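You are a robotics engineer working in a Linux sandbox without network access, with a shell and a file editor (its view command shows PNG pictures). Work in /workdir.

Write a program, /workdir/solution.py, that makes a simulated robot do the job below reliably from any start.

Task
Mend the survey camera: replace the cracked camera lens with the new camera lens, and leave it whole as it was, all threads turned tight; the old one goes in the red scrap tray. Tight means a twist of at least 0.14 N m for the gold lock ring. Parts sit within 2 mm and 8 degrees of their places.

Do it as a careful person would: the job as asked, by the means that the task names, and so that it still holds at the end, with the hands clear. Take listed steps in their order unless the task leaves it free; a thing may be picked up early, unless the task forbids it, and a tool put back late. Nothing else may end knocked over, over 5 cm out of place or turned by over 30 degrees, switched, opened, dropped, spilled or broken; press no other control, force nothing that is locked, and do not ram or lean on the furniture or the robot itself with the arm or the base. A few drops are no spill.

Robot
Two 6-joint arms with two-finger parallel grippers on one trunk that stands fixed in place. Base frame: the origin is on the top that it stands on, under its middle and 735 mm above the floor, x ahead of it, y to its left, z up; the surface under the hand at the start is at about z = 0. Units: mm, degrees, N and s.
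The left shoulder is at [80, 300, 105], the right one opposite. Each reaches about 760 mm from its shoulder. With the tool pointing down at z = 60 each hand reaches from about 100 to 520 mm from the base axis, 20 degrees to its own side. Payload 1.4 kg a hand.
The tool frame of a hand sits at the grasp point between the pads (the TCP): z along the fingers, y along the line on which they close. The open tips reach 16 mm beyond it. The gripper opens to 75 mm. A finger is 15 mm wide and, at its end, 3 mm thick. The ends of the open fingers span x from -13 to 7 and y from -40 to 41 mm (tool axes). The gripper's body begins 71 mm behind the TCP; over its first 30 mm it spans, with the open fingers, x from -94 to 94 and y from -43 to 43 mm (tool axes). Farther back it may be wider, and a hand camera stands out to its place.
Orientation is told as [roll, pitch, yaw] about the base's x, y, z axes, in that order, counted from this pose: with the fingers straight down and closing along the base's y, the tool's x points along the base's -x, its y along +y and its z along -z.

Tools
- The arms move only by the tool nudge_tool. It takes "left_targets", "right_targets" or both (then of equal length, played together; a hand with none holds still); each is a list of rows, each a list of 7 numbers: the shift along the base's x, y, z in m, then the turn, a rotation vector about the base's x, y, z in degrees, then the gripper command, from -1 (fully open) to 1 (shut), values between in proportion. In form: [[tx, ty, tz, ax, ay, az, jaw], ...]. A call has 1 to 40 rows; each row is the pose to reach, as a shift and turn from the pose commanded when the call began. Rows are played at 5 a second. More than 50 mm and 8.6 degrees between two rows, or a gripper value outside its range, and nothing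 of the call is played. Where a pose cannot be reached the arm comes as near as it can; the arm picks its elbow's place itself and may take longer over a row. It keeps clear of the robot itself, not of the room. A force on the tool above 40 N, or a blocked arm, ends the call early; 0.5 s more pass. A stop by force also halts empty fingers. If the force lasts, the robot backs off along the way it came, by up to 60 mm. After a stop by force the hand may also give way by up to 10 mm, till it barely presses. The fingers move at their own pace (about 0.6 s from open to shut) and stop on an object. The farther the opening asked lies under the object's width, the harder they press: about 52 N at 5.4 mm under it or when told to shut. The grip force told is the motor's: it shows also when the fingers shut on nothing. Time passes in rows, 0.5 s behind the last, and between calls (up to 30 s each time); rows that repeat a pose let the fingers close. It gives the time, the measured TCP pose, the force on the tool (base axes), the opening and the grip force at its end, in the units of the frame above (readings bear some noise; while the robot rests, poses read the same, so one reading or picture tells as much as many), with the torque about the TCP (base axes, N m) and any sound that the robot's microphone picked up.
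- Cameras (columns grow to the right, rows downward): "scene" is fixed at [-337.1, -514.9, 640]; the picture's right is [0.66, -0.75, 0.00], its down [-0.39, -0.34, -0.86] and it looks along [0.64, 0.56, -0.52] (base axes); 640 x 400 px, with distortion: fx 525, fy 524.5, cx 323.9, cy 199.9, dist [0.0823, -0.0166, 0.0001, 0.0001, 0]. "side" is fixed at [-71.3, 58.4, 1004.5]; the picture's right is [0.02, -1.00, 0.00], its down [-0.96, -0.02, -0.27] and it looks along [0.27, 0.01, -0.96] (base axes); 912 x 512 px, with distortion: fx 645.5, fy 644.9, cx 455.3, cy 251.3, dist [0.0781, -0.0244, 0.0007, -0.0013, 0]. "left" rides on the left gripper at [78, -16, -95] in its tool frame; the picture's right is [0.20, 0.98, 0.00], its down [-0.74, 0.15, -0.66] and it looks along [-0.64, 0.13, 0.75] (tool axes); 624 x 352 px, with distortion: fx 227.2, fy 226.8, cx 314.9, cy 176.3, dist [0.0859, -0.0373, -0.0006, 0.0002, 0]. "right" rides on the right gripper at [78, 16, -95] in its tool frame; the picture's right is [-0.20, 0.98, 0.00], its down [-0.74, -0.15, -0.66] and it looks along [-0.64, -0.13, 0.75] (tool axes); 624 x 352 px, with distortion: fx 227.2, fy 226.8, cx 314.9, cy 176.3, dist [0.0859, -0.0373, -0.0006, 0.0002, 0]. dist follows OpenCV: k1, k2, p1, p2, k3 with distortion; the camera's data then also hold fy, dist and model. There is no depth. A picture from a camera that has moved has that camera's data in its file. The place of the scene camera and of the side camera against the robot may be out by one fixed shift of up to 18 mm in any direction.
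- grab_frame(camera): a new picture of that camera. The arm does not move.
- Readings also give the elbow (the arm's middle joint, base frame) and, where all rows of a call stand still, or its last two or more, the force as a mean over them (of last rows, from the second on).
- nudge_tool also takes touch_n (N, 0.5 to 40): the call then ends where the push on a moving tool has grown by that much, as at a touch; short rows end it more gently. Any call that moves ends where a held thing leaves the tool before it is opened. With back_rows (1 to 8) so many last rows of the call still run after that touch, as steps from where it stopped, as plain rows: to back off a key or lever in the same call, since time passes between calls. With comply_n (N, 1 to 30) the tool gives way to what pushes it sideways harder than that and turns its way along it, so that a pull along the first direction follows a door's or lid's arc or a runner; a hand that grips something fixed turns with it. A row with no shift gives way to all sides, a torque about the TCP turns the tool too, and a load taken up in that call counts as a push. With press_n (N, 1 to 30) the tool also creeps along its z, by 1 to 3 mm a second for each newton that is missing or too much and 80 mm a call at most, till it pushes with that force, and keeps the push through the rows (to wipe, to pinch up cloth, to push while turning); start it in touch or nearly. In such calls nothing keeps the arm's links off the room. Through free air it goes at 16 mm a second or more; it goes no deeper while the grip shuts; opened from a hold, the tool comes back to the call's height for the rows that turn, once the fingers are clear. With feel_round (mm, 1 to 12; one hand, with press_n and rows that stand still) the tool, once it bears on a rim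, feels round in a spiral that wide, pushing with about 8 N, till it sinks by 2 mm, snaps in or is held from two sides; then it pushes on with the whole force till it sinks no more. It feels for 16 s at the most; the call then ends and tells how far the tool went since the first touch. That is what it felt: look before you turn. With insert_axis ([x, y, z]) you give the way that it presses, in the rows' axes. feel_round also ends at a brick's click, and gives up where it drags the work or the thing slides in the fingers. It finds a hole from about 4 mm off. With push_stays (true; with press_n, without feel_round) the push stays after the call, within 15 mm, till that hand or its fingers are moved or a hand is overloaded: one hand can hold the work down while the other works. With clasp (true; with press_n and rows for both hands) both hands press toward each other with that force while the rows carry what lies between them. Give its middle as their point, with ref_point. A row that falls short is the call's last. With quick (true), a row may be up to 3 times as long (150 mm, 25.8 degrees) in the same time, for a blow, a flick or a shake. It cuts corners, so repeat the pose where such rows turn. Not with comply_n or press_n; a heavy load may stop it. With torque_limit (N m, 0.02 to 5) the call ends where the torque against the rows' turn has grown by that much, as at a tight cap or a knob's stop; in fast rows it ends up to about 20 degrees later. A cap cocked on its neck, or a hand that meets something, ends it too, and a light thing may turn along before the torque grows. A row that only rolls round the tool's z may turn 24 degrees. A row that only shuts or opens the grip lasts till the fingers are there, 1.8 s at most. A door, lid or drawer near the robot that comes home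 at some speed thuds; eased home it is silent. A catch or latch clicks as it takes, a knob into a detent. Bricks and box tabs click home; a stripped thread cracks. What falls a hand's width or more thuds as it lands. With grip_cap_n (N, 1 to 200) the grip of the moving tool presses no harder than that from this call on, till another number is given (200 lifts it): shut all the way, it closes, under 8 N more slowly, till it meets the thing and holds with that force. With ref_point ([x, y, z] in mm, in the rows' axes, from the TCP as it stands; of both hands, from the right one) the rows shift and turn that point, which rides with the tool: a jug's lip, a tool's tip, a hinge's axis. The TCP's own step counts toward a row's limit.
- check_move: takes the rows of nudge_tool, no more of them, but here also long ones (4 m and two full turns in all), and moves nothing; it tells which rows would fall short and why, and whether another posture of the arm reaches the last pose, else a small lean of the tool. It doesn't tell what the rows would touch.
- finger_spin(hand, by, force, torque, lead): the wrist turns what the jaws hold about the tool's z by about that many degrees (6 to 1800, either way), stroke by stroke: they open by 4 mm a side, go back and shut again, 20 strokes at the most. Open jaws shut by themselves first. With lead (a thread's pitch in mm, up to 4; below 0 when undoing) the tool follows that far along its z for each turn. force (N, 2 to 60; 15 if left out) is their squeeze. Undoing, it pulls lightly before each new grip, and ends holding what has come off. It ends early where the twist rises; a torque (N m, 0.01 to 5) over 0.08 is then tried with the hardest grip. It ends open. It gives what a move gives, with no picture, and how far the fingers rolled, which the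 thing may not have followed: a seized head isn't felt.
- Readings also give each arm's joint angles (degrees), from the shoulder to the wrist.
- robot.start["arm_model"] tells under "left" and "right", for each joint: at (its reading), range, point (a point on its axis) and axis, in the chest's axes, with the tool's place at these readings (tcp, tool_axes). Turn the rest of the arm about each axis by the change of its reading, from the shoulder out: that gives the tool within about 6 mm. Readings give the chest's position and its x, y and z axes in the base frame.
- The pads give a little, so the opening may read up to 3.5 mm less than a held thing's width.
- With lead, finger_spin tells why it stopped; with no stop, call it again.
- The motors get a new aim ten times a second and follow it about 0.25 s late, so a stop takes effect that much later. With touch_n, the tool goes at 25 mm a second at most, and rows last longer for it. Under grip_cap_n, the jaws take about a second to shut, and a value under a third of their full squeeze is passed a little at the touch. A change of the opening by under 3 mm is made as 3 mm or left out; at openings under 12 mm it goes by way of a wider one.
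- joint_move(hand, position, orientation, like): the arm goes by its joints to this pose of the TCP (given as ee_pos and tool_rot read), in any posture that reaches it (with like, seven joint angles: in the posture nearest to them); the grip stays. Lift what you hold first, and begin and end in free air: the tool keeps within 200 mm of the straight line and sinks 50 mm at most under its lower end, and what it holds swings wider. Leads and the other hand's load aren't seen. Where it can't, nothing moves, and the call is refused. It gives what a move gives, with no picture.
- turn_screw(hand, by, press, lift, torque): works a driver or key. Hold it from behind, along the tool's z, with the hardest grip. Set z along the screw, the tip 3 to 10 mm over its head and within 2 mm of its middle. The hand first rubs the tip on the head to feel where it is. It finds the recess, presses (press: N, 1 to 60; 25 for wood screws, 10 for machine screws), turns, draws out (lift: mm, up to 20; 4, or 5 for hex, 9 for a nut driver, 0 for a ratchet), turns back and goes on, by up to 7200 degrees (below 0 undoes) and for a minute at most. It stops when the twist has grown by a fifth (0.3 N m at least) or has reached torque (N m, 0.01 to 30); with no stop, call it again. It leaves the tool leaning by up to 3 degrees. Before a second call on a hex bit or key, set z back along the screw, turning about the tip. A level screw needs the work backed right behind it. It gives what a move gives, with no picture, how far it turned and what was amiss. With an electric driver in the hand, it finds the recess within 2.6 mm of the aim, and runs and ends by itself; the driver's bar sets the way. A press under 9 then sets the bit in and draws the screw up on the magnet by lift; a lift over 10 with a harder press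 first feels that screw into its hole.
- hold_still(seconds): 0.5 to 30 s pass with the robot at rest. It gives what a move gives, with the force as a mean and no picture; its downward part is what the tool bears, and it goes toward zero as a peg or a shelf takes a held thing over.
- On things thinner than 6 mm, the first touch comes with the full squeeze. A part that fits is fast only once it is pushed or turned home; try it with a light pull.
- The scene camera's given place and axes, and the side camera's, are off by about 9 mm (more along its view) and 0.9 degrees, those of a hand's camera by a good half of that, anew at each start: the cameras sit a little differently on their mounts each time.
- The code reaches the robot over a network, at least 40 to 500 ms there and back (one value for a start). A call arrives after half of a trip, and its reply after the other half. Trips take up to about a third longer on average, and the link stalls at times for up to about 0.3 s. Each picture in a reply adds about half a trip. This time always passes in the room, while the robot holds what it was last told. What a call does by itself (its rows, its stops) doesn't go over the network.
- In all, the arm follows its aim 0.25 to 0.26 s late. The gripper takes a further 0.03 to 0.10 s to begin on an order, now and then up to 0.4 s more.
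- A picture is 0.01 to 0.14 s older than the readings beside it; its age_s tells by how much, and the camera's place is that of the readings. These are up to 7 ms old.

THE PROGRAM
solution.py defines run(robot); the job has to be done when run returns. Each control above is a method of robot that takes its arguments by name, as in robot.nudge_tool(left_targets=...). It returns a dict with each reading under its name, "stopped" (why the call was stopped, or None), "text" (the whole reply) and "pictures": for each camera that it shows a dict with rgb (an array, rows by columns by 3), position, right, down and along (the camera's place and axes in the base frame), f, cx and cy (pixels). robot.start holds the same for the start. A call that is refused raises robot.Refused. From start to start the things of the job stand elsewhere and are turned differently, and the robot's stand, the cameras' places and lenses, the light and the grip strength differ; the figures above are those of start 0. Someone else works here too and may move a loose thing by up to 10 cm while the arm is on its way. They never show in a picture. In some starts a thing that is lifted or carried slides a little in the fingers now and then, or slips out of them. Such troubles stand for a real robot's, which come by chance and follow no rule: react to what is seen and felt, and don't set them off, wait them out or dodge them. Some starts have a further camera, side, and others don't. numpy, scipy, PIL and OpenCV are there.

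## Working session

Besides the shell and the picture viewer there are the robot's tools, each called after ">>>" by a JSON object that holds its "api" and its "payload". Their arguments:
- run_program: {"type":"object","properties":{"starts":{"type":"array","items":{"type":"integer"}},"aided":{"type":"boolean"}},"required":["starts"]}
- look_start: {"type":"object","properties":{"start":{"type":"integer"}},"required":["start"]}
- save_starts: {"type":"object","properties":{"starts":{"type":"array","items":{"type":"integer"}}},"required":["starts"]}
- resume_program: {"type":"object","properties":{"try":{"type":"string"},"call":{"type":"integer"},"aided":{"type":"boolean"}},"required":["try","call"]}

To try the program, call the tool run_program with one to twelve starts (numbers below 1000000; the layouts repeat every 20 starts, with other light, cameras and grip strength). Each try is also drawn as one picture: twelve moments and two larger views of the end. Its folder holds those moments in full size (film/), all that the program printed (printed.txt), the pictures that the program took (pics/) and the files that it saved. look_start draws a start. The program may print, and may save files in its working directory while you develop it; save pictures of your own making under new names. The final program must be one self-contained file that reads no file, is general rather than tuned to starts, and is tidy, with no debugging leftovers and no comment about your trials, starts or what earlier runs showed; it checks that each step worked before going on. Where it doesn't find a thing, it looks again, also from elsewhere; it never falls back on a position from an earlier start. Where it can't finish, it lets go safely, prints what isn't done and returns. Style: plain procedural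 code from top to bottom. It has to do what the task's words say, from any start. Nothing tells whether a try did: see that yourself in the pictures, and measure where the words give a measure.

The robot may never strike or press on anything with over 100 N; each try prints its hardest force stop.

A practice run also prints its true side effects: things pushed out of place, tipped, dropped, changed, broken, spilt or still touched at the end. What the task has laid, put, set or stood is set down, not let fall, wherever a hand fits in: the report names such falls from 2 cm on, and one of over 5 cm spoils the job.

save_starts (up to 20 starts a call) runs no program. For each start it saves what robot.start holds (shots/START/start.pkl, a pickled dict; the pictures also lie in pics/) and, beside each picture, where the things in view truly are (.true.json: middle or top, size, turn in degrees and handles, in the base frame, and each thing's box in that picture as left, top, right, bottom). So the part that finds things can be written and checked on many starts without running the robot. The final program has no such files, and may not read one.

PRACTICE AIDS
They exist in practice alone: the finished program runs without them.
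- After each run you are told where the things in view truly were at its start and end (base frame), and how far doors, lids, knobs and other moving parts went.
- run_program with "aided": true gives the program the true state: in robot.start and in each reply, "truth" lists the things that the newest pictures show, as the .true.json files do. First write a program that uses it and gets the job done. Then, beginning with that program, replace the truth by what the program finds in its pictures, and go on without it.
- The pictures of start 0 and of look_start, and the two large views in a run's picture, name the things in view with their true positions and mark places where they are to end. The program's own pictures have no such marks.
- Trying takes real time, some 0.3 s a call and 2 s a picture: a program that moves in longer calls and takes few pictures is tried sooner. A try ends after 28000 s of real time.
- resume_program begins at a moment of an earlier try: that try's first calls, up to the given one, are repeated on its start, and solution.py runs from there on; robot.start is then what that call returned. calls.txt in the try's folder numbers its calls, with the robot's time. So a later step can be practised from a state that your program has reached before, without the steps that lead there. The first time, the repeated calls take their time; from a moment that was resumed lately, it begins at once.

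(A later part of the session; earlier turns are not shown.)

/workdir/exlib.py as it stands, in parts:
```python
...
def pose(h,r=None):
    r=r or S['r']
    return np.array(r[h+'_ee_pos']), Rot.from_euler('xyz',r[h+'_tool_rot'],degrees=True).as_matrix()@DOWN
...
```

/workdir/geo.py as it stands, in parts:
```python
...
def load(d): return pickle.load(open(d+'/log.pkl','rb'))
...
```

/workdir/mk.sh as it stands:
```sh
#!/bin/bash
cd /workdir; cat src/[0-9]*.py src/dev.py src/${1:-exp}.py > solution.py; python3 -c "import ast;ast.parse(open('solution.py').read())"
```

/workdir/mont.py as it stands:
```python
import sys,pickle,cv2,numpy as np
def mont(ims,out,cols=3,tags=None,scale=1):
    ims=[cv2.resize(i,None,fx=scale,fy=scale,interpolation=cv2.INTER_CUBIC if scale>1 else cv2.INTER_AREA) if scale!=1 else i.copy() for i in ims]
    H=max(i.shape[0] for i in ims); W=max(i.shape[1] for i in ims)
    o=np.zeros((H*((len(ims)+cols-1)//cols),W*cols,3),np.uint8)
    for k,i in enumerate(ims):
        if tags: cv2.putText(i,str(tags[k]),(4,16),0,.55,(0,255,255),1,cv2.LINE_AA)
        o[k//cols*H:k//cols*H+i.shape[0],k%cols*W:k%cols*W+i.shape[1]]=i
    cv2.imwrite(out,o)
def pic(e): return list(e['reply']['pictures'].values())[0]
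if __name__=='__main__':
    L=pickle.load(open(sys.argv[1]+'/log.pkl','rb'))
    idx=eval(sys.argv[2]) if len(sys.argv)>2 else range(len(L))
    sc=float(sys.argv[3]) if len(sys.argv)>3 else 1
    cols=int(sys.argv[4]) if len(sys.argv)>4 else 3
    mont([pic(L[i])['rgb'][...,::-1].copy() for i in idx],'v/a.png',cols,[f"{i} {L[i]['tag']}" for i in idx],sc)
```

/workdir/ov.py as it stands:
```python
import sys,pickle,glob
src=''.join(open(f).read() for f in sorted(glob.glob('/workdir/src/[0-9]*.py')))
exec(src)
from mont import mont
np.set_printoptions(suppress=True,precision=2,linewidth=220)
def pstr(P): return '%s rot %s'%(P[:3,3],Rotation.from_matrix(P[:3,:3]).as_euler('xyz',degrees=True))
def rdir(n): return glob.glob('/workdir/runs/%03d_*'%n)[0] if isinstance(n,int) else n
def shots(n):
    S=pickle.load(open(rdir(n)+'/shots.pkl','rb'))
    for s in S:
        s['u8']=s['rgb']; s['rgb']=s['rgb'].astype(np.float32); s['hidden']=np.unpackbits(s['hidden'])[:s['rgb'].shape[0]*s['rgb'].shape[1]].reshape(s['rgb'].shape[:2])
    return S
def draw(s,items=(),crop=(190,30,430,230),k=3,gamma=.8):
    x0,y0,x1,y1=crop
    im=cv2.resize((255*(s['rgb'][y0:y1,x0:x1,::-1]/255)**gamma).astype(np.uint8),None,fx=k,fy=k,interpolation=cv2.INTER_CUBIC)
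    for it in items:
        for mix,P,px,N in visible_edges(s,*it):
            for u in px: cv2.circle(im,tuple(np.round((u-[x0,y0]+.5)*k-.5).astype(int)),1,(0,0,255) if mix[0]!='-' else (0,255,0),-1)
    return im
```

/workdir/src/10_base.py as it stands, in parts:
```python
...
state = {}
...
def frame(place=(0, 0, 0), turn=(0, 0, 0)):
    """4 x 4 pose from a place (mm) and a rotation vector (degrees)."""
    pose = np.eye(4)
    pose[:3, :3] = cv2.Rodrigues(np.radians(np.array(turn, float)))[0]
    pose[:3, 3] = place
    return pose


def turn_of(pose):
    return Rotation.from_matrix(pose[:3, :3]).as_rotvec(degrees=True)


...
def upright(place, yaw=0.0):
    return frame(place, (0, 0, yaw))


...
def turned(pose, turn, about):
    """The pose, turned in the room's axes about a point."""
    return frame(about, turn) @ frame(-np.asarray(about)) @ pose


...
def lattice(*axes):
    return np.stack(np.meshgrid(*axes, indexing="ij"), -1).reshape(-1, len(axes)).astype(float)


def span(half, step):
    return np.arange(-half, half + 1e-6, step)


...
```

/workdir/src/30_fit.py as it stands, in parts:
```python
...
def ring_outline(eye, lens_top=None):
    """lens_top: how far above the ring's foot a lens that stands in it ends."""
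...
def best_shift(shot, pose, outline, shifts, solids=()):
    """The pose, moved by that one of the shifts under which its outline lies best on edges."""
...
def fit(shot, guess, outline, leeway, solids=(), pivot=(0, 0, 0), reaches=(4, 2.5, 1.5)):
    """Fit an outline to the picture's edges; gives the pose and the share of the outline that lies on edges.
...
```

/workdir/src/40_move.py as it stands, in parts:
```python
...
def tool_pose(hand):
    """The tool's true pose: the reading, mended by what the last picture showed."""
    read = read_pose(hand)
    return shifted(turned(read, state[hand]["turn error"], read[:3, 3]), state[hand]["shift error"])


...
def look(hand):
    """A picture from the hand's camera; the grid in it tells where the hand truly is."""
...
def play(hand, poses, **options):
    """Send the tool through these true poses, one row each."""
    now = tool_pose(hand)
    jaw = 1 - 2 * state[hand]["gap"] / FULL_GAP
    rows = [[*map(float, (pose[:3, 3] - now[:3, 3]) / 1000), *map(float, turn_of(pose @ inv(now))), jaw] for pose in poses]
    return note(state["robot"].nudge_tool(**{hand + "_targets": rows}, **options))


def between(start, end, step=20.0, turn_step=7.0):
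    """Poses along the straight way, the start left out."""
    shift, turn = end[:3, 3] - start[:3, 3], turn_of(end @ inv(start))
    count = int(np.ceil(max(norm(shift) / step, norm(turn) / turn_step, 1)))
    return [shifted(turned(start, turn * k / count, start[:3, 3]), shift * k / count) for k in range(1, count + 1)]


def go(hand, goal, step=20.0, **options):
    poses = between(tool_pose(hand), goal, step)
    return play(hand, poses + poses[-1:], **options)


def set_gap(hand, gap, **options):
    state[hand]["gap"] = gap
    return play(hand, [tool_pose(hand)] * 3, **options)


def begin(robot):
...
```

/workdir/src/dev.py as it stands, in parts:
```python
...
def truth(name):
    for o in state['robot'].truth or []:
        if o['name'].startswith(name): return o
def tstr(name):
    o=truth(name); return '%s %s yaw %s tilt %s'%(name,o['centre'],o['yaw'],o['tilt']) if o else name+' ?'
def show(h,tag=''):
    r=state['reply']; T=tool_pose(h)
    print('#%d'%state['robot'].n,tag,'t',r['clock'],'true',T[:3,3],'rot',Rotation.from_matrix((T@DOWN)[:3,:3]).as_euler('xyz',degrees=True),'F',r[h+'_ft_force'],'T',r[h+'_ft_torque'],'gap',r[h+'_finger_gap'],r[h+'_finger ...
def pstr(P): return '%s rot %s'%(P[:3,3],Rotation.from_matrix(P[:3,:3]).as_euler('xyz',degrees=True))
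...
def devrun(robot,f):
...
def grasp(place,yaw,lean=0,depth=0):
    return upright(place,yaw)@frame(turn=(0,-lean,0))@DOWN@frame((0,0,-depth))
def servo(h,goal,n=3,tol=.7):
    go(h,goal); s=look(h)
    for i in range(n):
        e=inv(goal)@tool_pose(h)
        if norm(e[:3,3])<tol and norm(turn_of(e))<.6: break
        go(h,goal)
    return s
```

```bash
cd /workdir && python3 - <<'E'
s=open('src/40_move.py').read()
s=s.replace("""    rows = [[*map(float, (pose[:3, 3] - now[:3, 3]) / 1000), *map(float, turn_of(pose @ inv(now))), jaw] for pose in poses]
""","""    error = frame(turn=state[hand]["turn error"])
    rows = [[*map(float, (pose[:3, 3] - now[:3, 3]) / 1000), *map(float, turn_of(inv(error) @ pose @ inv(now) @ error)), jaw] for pose in poses]
""")
open('src/40_move.py','w').write(s)
E
cat > src/exp.py <<'E'
def exp(robot):
    begin(robot); h='left'
    S=pickle.load(open('/workdir/runs/008_start0/shots.pkl','rb'))
    state[h].update(gap=0,mount=S[-1]['mount'],calibrated=True); state['grid origin']=np.array([-3.32,-8.85])
    set_gap(h,0,grip_cap_n=20); look(h); show(h)
    c=np.array([232.4,90.9,0.])
    def ring(s,z):
        ol=lambda e:ring_outline(e,102-z)
        P=best_shift(s,upright(c+[0,0,z]),ol,lattice([0],[0],span(6,.5)))
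        P,sh=fit(s,P,ol,(3,3,3,5,5,0)); print('   ring',pstr(P),round(sh,2),tstr('gold')); return P
    G=lambda yaw,z:grasp(c+[0,0,z+17.7],yaw)
    go(h,G(-50,112)); look(h)
    for z in (106,101,98,95.5,93,90.5,88,84,80,77,75,73):
        go(h,G(-50,max(z,tool_pose(h)[2,3]-17.7-(7 if z>100 else 4))))
        if z==98: look(h)
        print('   ',z,tool_pose(h)[:3,3]-c-[0,0,17.7],state['reply'][h+'_ft_force'])
    s=look(h); show(h,'in'); ring(s,75)
    set_gap(h,62); s=look(h); z=ring(s,75)[2,3]
    for k in range(18):
        s=servo(h,G(-10,z),n=1); 
        set_gap(h,0); show(h,'shut')
        r=play(h,between(tool_pose(h),G(-90,z-1.5),turn_step=4),torque_limit=.15); s=look(h); show(h,'turn'); ring(s,z)
        set_gap(h,62); s=look(h); z=ring(s,z)[2,3]
        if r['stopped']: break
def run(robot): devrun(robot,exp)
E
./mk.sh
```

```text
(no output)
```

>>> {"api": "resume_program", "payload": {"try": "008_start0", "call": 248, "aided": true}}

```text
start 0: the program ran to its end; ended at 484 s after 135 calls; force stops 0; side effects: none; picture: runs/012_start0/film.png
truly, at the start (base frame, mm): new camera lens middle [150.0, 25.0, 20.0], turned 8.0 degrees; gold lock ring middle [230.0, 100.0, 79.0], turned -90.0 degrees; cracked camera lens middle [230.0, 100.0, 83.0], turned -90.0 degrees; optic scrap top [200.0, -135.0, 4.0], turned -94.0 degrees; black cell carrier middle [470.0, -420.0, 49.0], turned -100.0 degrees; leaflet middle [512.0, 142.0, 133.0], turned -90.0 degrees; red motor arm middle [570.0, -220.0, 25.0], turned 170.0 degrees; red scrap tray middle [200.0, -135.0, 15.0], turned -94.0 degrees
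truly, at the end (base frame, mm): new camera lens middle [150.0, 25.0, 20.0], turned 8.0 degrees; gold lock ring middle [230.0, 100.0, 79.0], turned -93.0 degrees; cracked camera lens middle [230.0, 100.0, 83.0], turned -90.0 degrees; optic scrap top [200.0, -135.0, 4.0], turned -94.0 degrees; black cell carrier middle [470.0, -420.0, 49.0], turned -100.0 degrees; red motor arm middle [570.0, -220.0, 25.0], turned 170.0 degrees; red scrap tray middle [200.0, -135.0, 15.0], turned -94.0 degrees; leaflet middle [512.0, 142.0, 133.0], turned -90.0 degrees
.2 true [231.69  90.59  89.78] rot [ 0.1   0.1  -9.78] F [0.4, -0.3, 0.2] T [-0.12, 0.07, -0.05] gap 49.1 20.0 stop None 
#101 turn t 431.4 true [231.97  91.23  89.72] rot [  0.24  -0.3  -87.32] F [1.4, -3.0, -0.3] T [0.08, 0.03, 0.08] gap 49.1 19.8 stop None 
   ring [232.2   89.74  72.  ] rot [-2.22 -0.05  0.  ] 0.81 gold [230.0, 100.0, 80.0] yaw -171.0 tilt 0
   ring [232.47  89.67  71.88] rot [-2.19 -0.63  0.01] 0.8 gold [230.0, 100.0, 80.0] yaw -172.0 tilt 0
#107 shut t 439.3 true [232.25  91.37  89.93] rot [-0.21  0.1  -9.86] F [-2.7, 0.4, 0.8] T [0.08, -0.06, -0.01] gap 49.4 16.7 stop None 
#109 turn t 444.5 true [232.11  91.21  90.07] rot [  0.01  -0.54 -87.2 ] F [2.4, -1.8, 0.4] T [0.04, 0.05, 0.05] gap 49.4 15.9 stop None 
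   ring [232.1   89.7   71.62] rot [-2.01  0.24 -0.  ] 0.79 gold [230.0, 100.0, 80.0] yaw 111.0 tilt 0
   ring [232.53  89.57  71.63] rot [-2.51 -0.61  0.01] 0.8 gold [230.0, 100.0, 80.0] yaw 110.0 tilt 0
#115 shut t 452.4 true [230.93  90.89  89.89] rot [-0.02  0.28 -9.84] F [-3.1, 2.1, -0.6] T [-0.02, -0.03, -0.04] gap 49.1 20.3 stop None 
#117 turn t 457.6 true [231.99  92.47  89.46] rot [  0.01  -0.15 -87.  ] F [1.6, -1.3, 0.1] T [-0.08, -0.08, 0.07] gap 48.9 20.4 stop None 
   ring [232.3   89.61  71.4 ] rot [-2.24 -0.12  0.  ] 0.82 gold [230.0, 100.0, 80.0] yaw 33.0 tilt 0
   ring [232.4   89.75  71.95] rot [-2.76 -0.53  0.01] 0.77 gold [230.0, 100.0, 80.0] yaw 33.0 tilt 0
#123 shut t 465.5 true [231.82  91.26  89.07] rot [-0.14  0.01 -9.55] F [1.7, -1.9, 0.3] T [0.01, 0.01, 0.0] gap 49.4 20.2 stop None 
#125 turn t 470.7 true [232.19  91.12  88.8 ] rot [ -0.19  -0.1  -87.17] F [0.3, -2.0, 0.9] T [-0.01, -0.23, 0.09] gap 49.4 20.1 stop None 
   ring [232.37  89.73  71.39] rot [-2.24 -0.4   0.01] 0.78 gold [230.0, 100.0, 79.0] yaw -46.0 tilt 0
   ring [232.34  89.46  71.31] rot [-3.06 -0.3   0.01] 0.77 gold [230.0, 100.0, 79.0] yaw -46.0 tilt 0
#131 shut t 478.5 true [231.02  90.33  89.05] rot [-0.02  0.05 -9.68] F [0.9, -1.1, 0.0] T [-0.01, 0.01, -0.05] gap 48.9 20.7 stop None 
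#133 turn t 482.9 true [231.56  91.85  89.02] rot [  0.01  -0.01 -57.93] F [0.0, -0.8, -0.7] T [-0.01, 0.04, 0.01] gap 48.9 19.4 stop stopped in row 14 (left hand): the torque grew by the amount asked; the commanded pose is now the measured one 
   ring [232.71  90.19  71.24] rot [-1.56 -0.64  0.01] 0.85 gold [230.0, 100.0, 79.0] yaw -93.0 tilt 0
   ring [232.88  90.32  71.37] rot [-1.3  -1.35  0.02] 0.85 gold [230.0, 100.0, 79.0] yaw -93.0 tilt 0
```

```bash
cd /workdir && cut -c1-300 runs/012_start0/printed.txt
```

```text
#5  t 287.8 true [231.44  90.97 132.59] rot [  0.04  -0.27 -50.52] F [-0.7, 1.3, -1.9] T [-0.03, 0.02, -0.04] gap 48.9 20.3 stop None 
    106 [  0.54   1.87 106.73] [-1.3, 1.4, -0.9]
    101 [  0.74  -0.03 101.13] [0.8, -0.7, 1.8]
    98 [-0.02  0.63 97.29] [0.5, -0.3, -0.1]
    95.5 [ 0.18 -0.57 95.49] [0.6, 0.0, 0.1]
    93 [ 0.38  0.53 92.39] [2.4, -2.4, 1.4]
    90.5 [-0.22 -0.57 91.09] [-0.7, 0.9, -0.3]
    88 [-0.02  0.13 87.29] [0.9, -2.6, 0.8]
    84 [-0.02 -0.37 85.49] [-0.2, 0.2, 0.2]
    80 [-0.52  0.63 81.79] [-0.1, 0.1, 0.7]
    77 [-0.32 -0.67 77.49] [0.8, -0.5, 1.0]
    75 [ 0.98  0.03 75.39] [-0.2, 0.5, 1.3]
    73 [-0.12 -0.47 74.39] [3.7, -3.0, 10.4]
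#21 in t 300.8 true [232.59  90.51  92.44] rot [  0.14  -0.12 -50.19] F [3.7, -3.0, 10.4] T [0.06, 0.05, 0.07] gap 48.9 20.1 stop None 
   ring [232.75  90.25  74.12] rot [-1.5  -0.72  0.01] 0.91 gold [230.0, 100.0, 82.0] yaw -106.0 tilt 0
   ring [232.94  90.29  74.14] rot [-1.16 -1.08  0.01] 0.92 gold [230.0, 100.0, 82.0] yaw -106.0 tilt 0
#27 shut t 307.3 true [233.29  90.77  91.9 ] rot [-0.02 -0.2  -9.5 ] F [-0.3, 0.5, -0.4] T [0.02, -0.01, -0.07] gap 49.1 17.2 stop None 
#29 turn t 312.5 true [232.2   89.26  91.7 ] rot [ -0.01  -0.39 -87.29] F [0.3, -2.5, 0.4] T [0.0, 0.01, 0.08] gap 48.9 16.8 stop None 
   ring [232.22  89.45  73.38] rot [-2.16  0.24 -0.  ] 0.81 gold [230.0, 100.0, 82.0] yaw 175.0 tilt 0
   ring [232.54  89.59  73.91] rot [-2.73 -0.61  0.01] 0.78 gold [230.0, 100.0, 82.0] yaw 175.0 tilt 0
#35 shut t 320.4 true [231.31  91.02  91.62] rot [ 0.11  0.12 -9.38] F [-1.5, 0.2, 0.2] T [-0.15, 0.02, -0.05] gap 49.4 16.6 stop None 
#37 turn t 325.6 true [232.03  91.8   91.96] rot [  0.11  -0.39 -87.53] F [2.0, -2.7, -0.6] T [0.09, 0.1, 0.09] gap 49.4 16.2 stop None 
   ring [232.28  89.43  73.32] rot [-2.62 -0.32  0.01] 0.75 gold [230.0, 100.0, 82.0] yaw 96.0 tilt 0
   ring [232.31  89.51  73.8 ] rot [-3.23  0.16 -0.  ] 0.78 gold [230.0, 100.0, 82.0] yaw 96.0 tilt 0
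#43 shut t 333.5 true [232.16  91.2   92.27] rot [-0.04 -0.08 -9.75] F [-0.1, -1.2, 0.7] T [0.13, -0.08, -0.04] gap 49.1 20.3 stop None 
#45 turn t 338.7 true [232.29  90.86  91.89] rot [ -0.27  -0.51 -86.99] F [0.2, -3.1, 1.4] T [-0.02, -0.25, 0.04] gap 49.1 19.9 stop None 
   ring [232.11  89.64  73.27] rot [-2.18  0.4  -0.01] 0.77 gold [230.0, 100.0, 82.0] yaw 18.0 tilt 0
   ring [232.49  89.6   73.45] rot [-2.47 -0.49  0.01] 0.77 gold [230.0, 100.0, 82.0] yaw 17.0 tilt 0
#51 shut t 346.5 true [230.48  90.18  91.19] rot [ 0.06  0.14 -9.65] F [2.0, -1.2, -0.4] T [-0.03, 0.06, -0.06] gap 49.4 16.6 stop None 
#53 turn t 351.6 true [232.07  91.75  91.19] rot [ -0.14  -0.46 -87.14] F [1.1, -3.3, -1.0] T [0.04, -0.23, 0.04] gap 49.4 16.5 stop None 
   ring [232.09  89.6   73.15] rot [-2.4   0.41 -0.01] 0.81 gold [230.0, 100.0, 81.0] yaw -61.0 tilt 0
   ring [232.29  89.64  73.43] rot [-2.82  0.13 -0.  ] 0.79 gold [230.0, 100.0, 81.0] yaw -61.0 tilt 0
#59 shut t 359.6 true [231.2   90.51  91.14] rot [ 0.02  0.02 -9.85] F [3.6, -2.4, 0.0] T [0.02, 0.04, -0.04] gap 49.1 20.0 stop None 
#61 turn t 365.1 true [232.14  91.54  90.95] rot [ -0.07  -0.49 -87.57] F [-0.7, 1.3, 0.3] T [0.02, -0.05, 0.07] gap 49.1 19.5 stop None 
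   ring [232.07  89.66  73.22] rot [-2.64  0.17 -0.  ] 0.74 gold [230.0, 100.0, 81.0] yaw -140.0 tilt 0
   ring [232.47  89.46  72.86] rot [-2.88 -0.63  0.02] 0.78 gold [230.0, 100.0, 81.0] yaw -140.0 tilt 0
#67 shut t 372.9 true [230.8   91.08  90.04] rot [-0.06  0.21 -9.68] F [1.0, -1.1, 0.0] T [0.03, 0.02, -0.05] gap 49.4 20.3 stop None 
#69 turn t 378.1 true [231.96  92.38  90.11] rot [  0.21   0.07 -87.3 ] F [2.4, -1.7, 0.4] T [0.0, 0.03, 0.07] gap 49.1 19.8 stop None 
   ring [232.1   89.73  73.12] rot [-2.62  0.12 -0.  ] 0.8 gold [230.0, 100.0, 81.0] yaw 143.0 tilt 0
   ring [232.49  89.59  72.75] rot [-2.53 -0.54  0.01] 0.78 gold [230.0, 100.0, 81.0] yaw 142.0 tilt 0
#75 shut t 385.8 true [231.43  90.33  89.9 ] rot [ 0.09  0.1  -9.98] F [0.4, 0.0, -0.1] T [-0.1, 0.06, -0.04] gap 49.1 20.5 stop None 
#77 turn t 392.2 true [232.28  90.35  90.16] rot [ -0.54  -0.14 -87.6 ] F [0.3, 0.0, -0.7] T [-0.05, -0.05, 0.07] gap 48.9 20.0 stop None 
   ring [232.21  89.77  72.89] rot [-2.46  0.19 -0.  ] 0.79 gold [230.0, 100.0, 81.0] yaw 63.0 tilt 0
   ring [232.34  89.62  72.8 ] rot [-2.99 -0.28  0.01] 0.76 gold [230.0, 100.0, 81.0] yaw 63.0 tilt 0
#83 shut t 400.1 true [232.54  90.83  89.84] rot [ 0.25  0.18 -9.41] F [0.9, -2.0, 0.3] T [0.22, -0.07, -0.08] gap 49.4 16.7 stop None 
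#85 turn t 405.2 true [232.11  90.58  90.21] rot [  0.04  -0.41 -87.49] F [0.5, -3.4, -0.5] T [0.09, -0.12, 0.04] gap 49.1 16.9 stop None 
   ring [232.12  89.89  72.97] rot [-2.65 -0.09  0.  ] 0.74 gold [230.0, 100.0, 80.0] yaw -15.0 tilt 0
   ring [232.32  89.66  72.71] rot [-2.82  0.01 -0.  ] 0.77 gold [230.0, 100.0, 80.0] yaw -15.0 tilt 0
#91 shut t 413.0 true [231.68  90.62  89.92] rot [ 0.07  0.21 -9.62] F [-1.0, -1.2, -0.3] T [0.09, 0.01, -0.05] gap 49.1 19.9 stop None 
#93 turn t 418.2 true [232.14  91.31  90.  ] rot [ -0.07  -0.64 -87.2 ] F [1.6, -3.4, -0.6] T [-0.02, -0.01, 0.08] gap 49.1 19.7 stop None 
   ring [232.26  89.4   71.73] rot [-2.52 -0.17  0.  ] 0.75 gold [230.0, 100.0, 80.0] yaw -94.0 tilt 0
   ring [232.45  89.6   72.1 ] rot [-2.51 -0.42  0.01] 0.79 gold [230.0, 100.0, 80.0] yaw -94.0 tilt 0
#99 shut t 426.2 true [231.69  90.59  89.78] rot [ 0.1   0.1  -9.78] F [0.4, -0.3, 0.2] T [-0.12, 0.07, -0.05] gap 49.1 20.0 stop None 
#101 turn t 431.4 true [231.97  91.23  89.72] rot [  0.24  -0.3  -87.32] F [1.4, -3.0, -0.3] T [0.08, 0.03, 0.08] gap 49.1 19.8 stop None 
   ring [232.2   89.74  72.  ] rot [-2.22 -0.05  0.  ] 0.81 gold [230.0, 100.0, 80.0] yaw -171.0 tilt 0
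   ring [232.47  89.67  71.88] rot [-2.19 -0.63  0.01] 0.8 gold [230.0, 100.0, 80.0] yaw -172.0 tilt 0
#107 shut t 439.3 true [232.25  91.37  89.93] rot [-0.21  0.1  -9.86] F [-2.7, 0.4, 0.8] T [0.08, -0.06, -0.01] gap 49.4 16.7 stop None 
#109 turn t 444.5 true [232.11  91.21  90.07] rot [  0.01  -0.54 -87.2 ] F [2.4, -1.8, 0.4] T [0.04, 0.05, 0.05] gap 49.4 15.9 stop None 
   ring [232.1   89.7   71.62] rot [-2.01  0.24 -0.  ] 0.79 gold [230.0, 100.0, 80.0] yaw 111.0 tilt 0
   ring [232.53  89.57  71.63] rot [-2.51 -0.61  0.01] 0.8 gold [230.0, 100.0, 80.0] yaw 110.0 tilt 0
#115 shut t 452.4 true [230.93  90.89  89.89] rot [-0.02  0.28 -9.84] F [-3.1, 2.1, -0.6] T [-0.02, -0.03, -0.04] gap 49.1 20.3 stop None 
#117 turn t 457.6 true [231.99  92.47  89.46] rot [  0.01  -0.15 -87.  ] F [1.6, -1.3, 0.1] T [-0.08, -0.08, 0.07] gap 48.9 20.4 stop None 
   ring [232.3   89.61  71.4 ] rot [-2.24 -0.12  0.  ] 0.82 gold [230.0, 100.0, 80.0] yaw 33.0 tilt 0
   ring [232.4   89.75  71.95] rot [-2.76 -0.53  0.01] 0.77 gold [230.0, 100.0, 80.0] yaw 33.0 tilt 0
#123 shut t 465.5 true [231.82  91.26  89.07] rot [-0.14  0.01 -9.55] F [1.7, -1.9, 0.3] T [0.01, 0.01, 0.0] gap 49.4 20.2 stop None 
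#125 turn t 470.7 true [232.19  91.12  88.8 ] rot [ -0.19  -0.1  -87.17] F [0.3, -2.0, 0.9] T [-0.01, -0.23, 0.09] gap 49.4 20.1 stop None 
   ring [232.37  89.73  71.39] rot [-2.24 -0.4   0.01] 0.78 gold [230.0, 100.0, 79.0] yaw -46.0 tilt 0
   ring [232.34  89.46  71.31] rot [-3.06 -0.3   0.01] 0.77 gold [230.0, 100.0, 79.0] yaw -46.0 tilt 0
#131 shut t 478.5 true [231.02  90.33  89.05] rot [-0.02  0.05 -9.68] F [0.9, -1.1, 0.0] T [-0.01, 0.01, -0.05] gap 48.9 20.7 stop None 
#133 turn t 482.9 true [231.56  91.85  89.02] rot [  0.01  -0.01 -57.93] F [0.0, -0.8, -0.7] T [-0.01, 0.04, 0.01] gap 48.9 19.4 stop stopped in row 14 (left hand): the torque grew by the amount asked; the commanded pose is now the measured one 
   ring [232.71  90.19  71.24] rot [-1.56 -0.64  0.01] 0.85 gold [230.0, 100.0, 79.0] yaw -93.0 tilt 0
   ring [232.88  90.32  71.37] rot [-1.3  -1.35  0.02] 0.85 gold [230.0, 100.0, 79.0] yaw -93.0 tilt 0
```

```bash
cd /workdir && cat > src/exp.py <<'E'
def exp(robot):
    begin(robot); h='left'
    S=pickle.load(open('/workdir/runs/008_start0/shots.pkl','rb'))
    state[h].update(gap=62,mount=S[-1]['mount'],calibrated=True); state['grid origin']=np.array([-3.32,-8.85])
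    look(h); show(h)
    c=np.array([232.4,90.9,0.])
    G=lambda yaw:grasp(c+[0,0,89],yaw)
    def say(r):
        print([l for l in r['text'].split('\n') if not l.startswith(('left_','right_','chest','clock','left j'))])
    def steps(d,n):
        for i in range(n):
            T=tool_pose(h); r=play(h,[turned(T,(0,0,d),T[:3,3])]*3); look(h); show(h,'step'); print('       ',truth('gold')['yaw'],r[h+'_joint angles'][-1],end=' '); say(r)
    for cap,n in ((8,8),(20,8),(50,10)):
        servo(h,G(-30)); set_gap(h,0,grip_cap_n=cap); look(h); show(h,'shut %d'%cap); print(tstr('gold'))
        if cap==8: steps(2,8); steps(-2,8)
        steps(-2,n)
        set_gap(h,62); look(h); print(tstr('gold'))
    servo(h,G(-60)); set_gap(h,0,grip_cap_n=50); steps(2,12)
def run(robot): devrun(robot,exp)
E
./mk.sh
```

```text
(no output)
```

>>> {"api": "resume_program", "payload": {"try": "012_start0", "call": 383, "aided": true}}

```text
start 0: the program ran to its end; ended at 581 s after 140 calls; force stops 0; side effects: optic ring is still touched; picture: runs/013_start0/film.png
truly, at the start (base frame, mm): new camera lens middle [150.0, 25.0, 20.0], turned 8.0 degrees; gold lock ring middle [230.0, 100.0, 79.0], turned -90.0 degrees; cracked camera lens middle [230.0, 100.0, 83.0], turned -90.0 degrees; optic scrap top [200.0, -135.0, 4.0], turned -94.0 degrees; black cell carrier middle [470.0, -420.0, 49.0], turned -100.0 degrees; leaflet middle [512.0, 142.0, 133.0], turned -90.0 degrees; red motor arm middle [570.0, -220.0, 25.0], turned 170.0 degrees; red scrap tray middle [200.0, -135.0, 15.0], turned -94.0 degrees
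truly, at the end (base frame, mm): new camera lens middle [150.0, 25.0, 20.0], turned 8.0 degrees; gold lock ring middle [230.0, 100.0, 79.0], turned -85.0 degrees; cracked camera lens middle [230.0, 100.0, 83.0], turned -90.0 degrees; optic scrap top [200.0, -135.0, 4.0], turned -94.0 degrees; black cell carrier middle [470.0, -420.0, 49.0], turned -100.0 degrees; red motor arm middle [570.0, -220.0, 25.0], turned 170.0 degrees; red scrap tray middle [200.0, -135.0, 15.0], turned -94.0 degrees; leaflet middle [512.0, 142.0, 133.0], turned -90.0 degrees
 48.9 51.8 stop None 
        -107.0 10.5 []
#104 step t 555.9 true [233.76  89.64  89.94] rot [  0.41  -0.45 -39.98] F [-1.9, -0.3, 0.0] T [0.06, -0.03, 0.69] gap 48.9 51.6 stop None 
        -107.0 8.1 []
#106 step t 557.2 true [233.    90.1   89.92] rot [  0.52  -0.5  -43.27] F [-3.1, 1.1, -0.4] T [0.0, -0.02, 0.48] gap 48.9 52.0 stop None 
        -107.0 5.4 []
#108 step t 558.5 true [233.54  89.49  89.9 ] rot [  0.27  -0.62 -46.17] F [-2.3, 2.4, -0.5] T [-0.06, 0.06, 0.3] gap 48.6 51.9 stop None 
        -107.0 2.8 []
gold [230.0, 100.0, 79.0] yaw -106.0 tilt 0
#118 step t 566.9 true [231.85  91.58  89.03] rot [ -0.05   0.22 -60.41] F [-0.9, 2.6, 0.0] T [-0.06, 0.0, -0.21] gap 48.9 52.0 stop None 
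        -106.0 -9.2 []
#120 step t 568.2 true [231.89  91.56  89.02] rot [ -0.16   0.19 -59.25] F [0.3, 2.0, 0.1] T [-0.14, 0.24, -0.29] gap 48.9 51.9 stop None 
        -105.0 -8.3 []
#122 step t 569.6 true [231.81  91.57  89.07] rot [ -0.18   0.14 -57.2 ] F [-0.1, 2.4, 0.5] T [-0.18, 0.37, -0.31] gap 48.9 51.8 stop None 
        -103.0 -6.5 []
#124 step t 570.9 true [231.76  91.55  89.06] rot [ -0.18   0.11 -55.29] F [-0.3, 4.2, 0.1] T [-0.23, 0.36, -0.27] gap 48.9 52.5 stop None 
        -102.0 -4.9 []
#126 step t 572.2 true [231.75  91.55  89.08] rot [ -0.23   0.08 -53.13] F [-0.1, 1.3, -0.7] T [-0.18, 0.2, -0.26] gap 48.9 51.5 stop None 
        -99.0 -3.1 []
#128 step t 573.5 true [231.8   91.57  89.03] rot [ -0.26   0.08 -51.38] F [0.9, 2.1, 0.5] T [-0.2, 0.21, -0.25] gap 48.9 51.8 stop None 
        -98.0 -1.6 []
#130 step t 574.8 true [231.78  91.56  89.03] rot [ -0.26   0.09 -48.92] F [2.0, 0.6, 0.9] T [-0.17, 0.14, -0.22] gap 48.9 51.9 stop None 
        -95.0 0.5 []
#132 step t 576.1 true [231.74  91.58  89.06] rot [ -0.26   0.08 -46.92] F [-0.2, 1.6, 1.1] T [-0.21, 0.2, -0.2] gap 48.9 52.1 stop None 
        -93.0 2.2 []
#134 step t 577.4 true [231.75  91.51  89.07] rot [ -0.26   0.13 -44.79] F [1.8, 1.0, 1.2] T [-0.22, 0.08, -0.18] gap 48.9 52.0 stop None 
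        -91.0 4.0 []
#136 step t 578.7 true [231.74  91.44  89.03] rot [ -0.21   0.19 -42.44] F [1.3, 1.4, 0.5] T [-0.36, 0.21, -0.2] gap 48.9 51.5 stop None 
        -89.0 6.1 []
#138 step t 580.0 true [231.77  91.45  89.05] rot [ -0.22   0.23 -40.61] F [0.6, 1.1, 0.1] T [-0.26, 0.09, -0.15] gap 48.9 52.2 stop None 
        -87.0 7.6 []
#140 step t 581.3 true [231.79  91.47  89.05] rot [ -0.2   0.3 -38.5] F [1.9, 1.5, 0.4] T [-0.37, 0.19, -0.13] gap 48.9 51.5 stop None 
        -85.0 9.4 []
```

```bash
cd /workdir && cut -c1-300 runs/013_start0/printed.txt | sed 's/true .* rot/rot/' | awk '/step/{printf "%s",$0;next}{print}'
```

```text
#4  t 485.6 rot [  0.01  -0.02 -57.61] F [0.5, 0.3, -0.1] T [-0.02, -0.01, -0.01] gap 61.9 0.0 stop None 
#9 shut 8 t 491.1 rot [  0.21   0.12 -29.73] F [-2.6, 2.8, 0.1] T [-0.03, -0.04, -0.07] gap 49.4 10.3 stop None 
gold [230.0, 100.0, 79.0] yaw -93.0 tilt 0
#11 step t 492.4 rot [  0.34   0.12 -29.22] F [-0.2, 1.1, 1.0] T [-0.1, 0.08, -0.21] gap 49.4 10.5 stop None         -93.0 17.7 []
#13 step t 493.7 rot [  0.17   0.33 -26.53] F [2.2, -1.5, 2.9] T [0.02, -0.09, -0.18] gap 49.4 10.4 stop None         -90.0 19.9 []
#15 step t 495.0 rot [  0.24   0.39 -24.92] F [1.7, -1.4, 2.0] T [-0.15, 0.04, -0.17] gap 49.4 11.0 stop None         -89.0 21.3 []
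#17 step t 496.3 rot [  0.2   -0.09 -22.77] F [0.1, 0.5, 1.6] T [-0.02, 0.01, -0.16] gap 49.4 10.9 stop None         -87.0 23.2 []
#19 step t 497.6 rot [  0.12   0.12 -20.37] F [-0.2, 0.7, 2.2] T [-0.05, 0.0, -0.15] gap 49.4 11.1 stop None         -84.0 25.2 []
#21 step t 498.9 rot [  0.21   0.22 -18.66] F [1.9, -0.6, 3.6] T [-0.08, -0.02, -0.13] gap 49.4 11.0 stop None         -83.0 26.7 []
#23 step t 500.2 rot [  0.29   0.15 -16.17] F [2.7, -0.8, 5.7] T [-0.1, 0.02, -0.08] gap 49.4 11.1 stop None         -80.0 28.9 []
#25 step t 501.5 rot [  0.12   0.4  -13.85] F [1.7, -2.0, 2.8] T [0.06, -0.08, -0.06] gap 49.4 11.1 stop None         -78.0 30.7 []
#27 step t 502.9 rot [  0.1    0.36 -13.83] F [2.1, -1.6, 1.0] T [0.16, -0.01, 0.04] gap 49.4 10.9 stop None         -78.0 30.7 []
#29 step t 504.2 rot [ -0.09   0.32 -15.37] F [-0.8, -0.4, 0.3] T [0.21, -0.01, 0.06] gap 49.4 10.7 stop None         -79.0 29.2 []
#31 step t 505.5 rot [  0.07   0.22 -17.71] F [-2.7, 2.4, 1.2] T [0.01, -0.08, 0.11] gap 49.4 11.0 stop None         -81.0 27.3 []
#33 step t 506.8 rot [ -0.12   0.19 -18.99] F [1.3, -1.5, 1.3] T [0.2, -0.03, 0.1] gap 49.4 10.4 stop None         -83.0 26.1 []
#35 step t 508.1 rot [ -0.01   0.13 -21.5 ] F [-2.6, 3.2, 0.2] T [-0.09, 0.02, 0.14] gap 49.4 10.9 stop None         -85.0 24.0 []
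#37 step t 509.4 rot [ -0.08   0.01 -23.23] F [2.1, -1.1, 1.7] T [0.05, 0.05, 0.15] gap 49.4 10.6 stop None         -87.0 22.4 []
#39 step t 510.7 rot [ -0.02   0.24 -25.11] F [-1.5, 3.1, 0.0] T [-0.08, 0.01, 0.18] gap 49.4 10.4 stop None         -88.0 20.8 []
#41 step t 512.0 rot [ -0.25   0.17 -26.82] F [1.3, -2.2, 1.5] T [0.1, 0.01, 0.18] gap 49.4 10.2 stop None         -89.0 19.2 []
#43 step t 513.3 rot [  0.13  -0.15 -29.1 ] F [-2.8, 2.1, 0.7] T [0.06, -0.02, 0.12] gap 49.4 10.0 stop None         -90.0 17.4 []
#45 step t 514.6 rot [  0.22  -0.35 -31.4 ] F [-2.2, 2.6, 0.3] T [0.01, 0.06, 0.17] gap 49.1 8.2 stop None         -90.0 15.5 []
#47 step t 516.0 rot [  0.23  -0.32 -33.29] F [-0.6, 1.6, -0.1] T [-0.01, -0.02, 0.13] gap 48.9 7.7 stop None         -90.0 13.9 []
#49 step t 517.3 rot [  0.28  -0.33 -34.81] F [0.1, 1.6, 0.1] T [-0.08, 0.04, 0.21] gap 48.9 7.9 stop None         -91.0 12.7 []
#51 step t 518.6 rot [  0.33  -0.32 -36.83] F [-1.2, 2.7, 0.1] T [-0.08, 0.02, 0.2] gap 48.9 7.7 stop None         -93.0 10.9 []
#53 step t 520.0 rot [  0.32  -0.34 -38.79] F [0.1, 1.2, 0.3] T [-0.05, 0.09, 0.2] gap 48.9 7.8 stop None         -95.0 9.3 []
#55 step t 521.3 rot [  0.26  -0.28 -40.41] F [-4.0, 3.0, -0.4] T [0.0, -0.05, 0.22] gap 48.9 8.1 stop None         -96.0 7.8 []
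#57 step t 522.6 rot [  0.34  -0.33 -42.68] F [0.1, 1.0, 0.2] T [-0.06, 0.06, 0.27] gap 48.9 8.0 stop None         -98.0 5.9 []
gold [230.0, 100.0, 79.0] yaw -98.0 tilt 0
#64 shut 20 t 528.5 rot [ -0.17   0.11 -29.63] F [0.9, -3.3, 0.7] T [0.22, -0.13, -0.11] gap 49.4 16.5 stop None 
gold [230.0, 100.0, 79.0] yaw -98.0 tilt 0
#66 step t 529.8 rot [ -0.18   0.12 -29.67] F [1.5, -1.4, 0.3] T [0.15, -0.01, 0.05] gap 49.4 17.1 stop None         -98.0 16.8 []
#68 step t 531.1 rot [ -0.13   0.03 -30.6 ] F [0.4, 1.2, 0.1] T [-0.02, 0.08, 0.28] gap 49.4 16.7 stop None         -99.0 16.0 []
#70 step t 532.4 rot [ -0.17  -0.05 -32.5 ] F [1.3, -1.2, 0.7] T [0.11, -0.01, 0.28] gap 49.4 16.6 stop None         -100.0 14.3 []
#72 step t 533.7 rot [ -0.23  -0.14 -34.45] F [-2.7, 2.5, 0.8] T [0.05, 0.01, 0.31] gap 49.4 16.8 stop None         -102.0 12.6 []
#74 step t 535.0 rot [ -0.27  -0.17 -36.28] F [-1.6, 1.2, -1.2] T [0.05, -0.02, 0.29] gap 49.4 16.4 stop None         -103.0 11.0 []
#76 step t 536.3 rot [ -0.32  -0.22 -38.77] F [-1.5, 1.9, -0.1] T [0.06, -0.02, 0.25] gap 49.4 16.5 stop None         -103.0 8.9 []
#78 step t 537.6 rot [ -0.42  -0.32 -40.9 ] F [-2.7, 1.1, 0.2] T [0.05, -0.03, 0.24] gap 49.4 14.9 stop None         -103.0 7.0 []
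#80 step t 538.9 rot [ -0.59  -0.51 -42.98] F [-1.3, -0.3, 0.2] T [0.09, -0.01, 0.2] gap 48.9 19.2 stop None         -103.0 5.1 []
gold [230.0, 100.0, 79.0] yaw -103.0 tilt 0
#88 shut 50 t 545.4 rot [  0.07   0.22 -29.7 ] F [-2.5, 3.5, 0.1] T [-0.36, 0.14, -0.04] gap 48.6 52.0 stop None 
gold [230.0, 100.0, 79.0] yaw -103.0 tilt 0
#90 step t 546.7 rot [  0.05   0.23 -29.74] F [0.5, -0.9, -0.2] T [-0.03, 0.09, 0.19] gap 48.6 51.6 stop None         -103.0 16.8 []
#92 step t 548.0 rot [  0.04   0.15 -30.6 ] F [-0.1, 0.3, 0.8] T [-0.02, 0.15, 0.32] gap 48.6 52.1 stop None         -104.0 16.0 []
#94 step t 549.4 rot [  0.02   0.04 -32.67] F [-2.4, 2.8, 0.0] T [-0.13, 0.21, 0.31] gap 48.6 52.0 stop None         -106.0 14.3 []
#96 step t 550.7 rot [ -0.    0.  -33.3] F [0.7, 2.2, -0.7] T [-0.19, 0.21, 0.59] gap 48.6 52.6 stop None         -107.0 13.7 []
#98 step t 552.0 rot [  0.3   -0.08 -33.79] F [0.0, 3.9, -0.1] T [-0.21, 0.18, 0.82] gap 48.9 52.2 stop None         -107.0 13.4 []
#100 step t 553.3 rot [  0.54  -0.26 -34.85] F [-1.6, 3.8, -0.6] T [-0.16, 0.14, 0.87] gap 48.9 52.2 stop None         -107.0 12.6 []
#102 step t 554.6 rot [  0.37  -0.45 -37.16] F [-2.6, 2.3, 0.5] T [0.03, -0.05, 0.82] gap 48.9 51.8 stop None         -107.0 10.5 []
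#104 step t 555.9 rot [  0.41  -0.45 -39.98] F [-1.9, -0.3, 0.0] T [0.06, -0.03, 0.69] gap 48.9 51.6 stop None         -107.0 8.1 []
#106 step t 557.2 rot [  0.52  -0.5  -43.27] F [-3.1, 1.1, -0.4] T [0.0, -0.02, 0.48] gap 48.9 52.0 stop None         -107.0 5.4 []
#108 step t 558.5 rot [  0.27  -0.62 -46.17] F [-2.3, 2.4, -0.5] T [-0.06, 0.06, 0.3] gap 48.6 51.9 stop None         -107.0 2.8 []
gold [230.0, 100.0, 79.0] yaw -106.0 tilt 0
#118 step t 566.9 rot [ -0.05   0.22 -60.41] F [-0.9, 2.6, 0.0] T [-0.06, 0.0, -0.21] gap 48.9 52.0 stop None         -106.0 -9.2 []
#120 step t 568.2 rot [ -0.16   0.19 -59.25] F [0.3, 2.0, 0.1] T [-0.14, 0.24, -0.29] gap 48.9 51.9 stop None         -105.0 -8.3 []
#122 step t 569.6 rot [ -0.18   0.14 -57.2 ] F [-0.1, 2.4, 0.5] T [-0.18, 0.37, -0.31] gap 48.9 51.8 stop None         -103.0 -6.5 []
#124 step t 570.9 rot [ -0.18   0.11 -55.29] F [-0.3, 4.2, 0.1] T [-0.23, 0.36, -0.27] gap 48.9 52.5 stop None         -102.0 -4.9 []
#126 step t 572.2 rot [ -0.23   0.08 -53.13] F [-0.1, 1.3, -0.7] T [-0.18, 0.2, -0.26] gap 48.9 51.5 stop None         -99.0 -3.1 []
#128 step t 573.5 rot [ -0.26   0.08 -51.38] F [0.9, 2.1, 0.5] T [-0.2, 0.21, -0.25] gap 48.9 51.8 stop None         -98.0 -1.6 []
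#130 step t 574.8 rot [ -0.26   0.09 -48.92] F [2.0, 0.6, 0.9] T [-0.17, 0.14, -0.22] gap 48.9 51.9 stop None         -95.0 0.5 []
#132 step t 576.1 rot [ -0.26   0.08 -46.92] F [-0.2, 1.6, 1.1] T [-0.21, 0.2, -0.2] gap 48.9 52.1 stop None         -93.0 2.2 []
#134 step t 577.4 rot [ -0.26   0.13 -44.79] F [1.8, 1.0, 1.2] T [-0.22, 0.08, -0.18] gap 48.9 52.0 stop None         -91.0 4.0 []
#136 step t 578.7 rot [ -0.21   0.19 -42.44] F [1.3, 1.4, 0.5] T [-0.36, 0.21, -0.2] gap 48.9 51.5 stop None         -89.0 6.1 []
#138 step t 580.0 rot [ -0.22   0.23 -40.61] F [0.6, 1.1, 0.1] T [-0.26, 0.09, -0.15] gap 48.9 52.2 stop None         -87.0 7.6 []
#140 step t 581.3 rot [ -0.2   0.3 -38.5] F [1.9, 1.5, 0.4] T [-0.37, 0.19, -0.13] gap 48.9 51.5 stop None         -85.0 9.4 []
```

```bash
cd /workdir && python3 - <<'E'
from ov import *
A={s['n']:s for s in shots(12)}; B={s['n']:s for s in shots(8)}; C=shots(5)
print(sorted(A)[:12],sorted(A)[-6:])
c=np.array([232.04,91.25,0])
ims=[]
for s,z in ((A[125],72.3),(A[121] if 121 in A else A[sorted(A)[-5]],72.3),(A[133],72)):
    ol=lambda e:ring_outline(e,102-z)
    ims.append(draw(s,[(upright(c+[0,0,z]),ol)],crop=(250,90,370,210),k=5,gamma=.7))
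ims.append(draw(B[23],crop=(250,100,370,220),k=5,gamma=.7))
ims.append(draw(B[64],crop=(420,0,540,120),k=5,gamma=.7))
ims.append(draw(B[56],crop=(150,70,230,150),k=7.5,gamma=.7))
mont(ims,'v/a.png',3,list('abcdef'),1)
E
```

```text
[5, 7, 11, 21, 23, 25, 29, 31, 33, 37, 39, 41] [121, 125, 127, 129, 133, 135]
```

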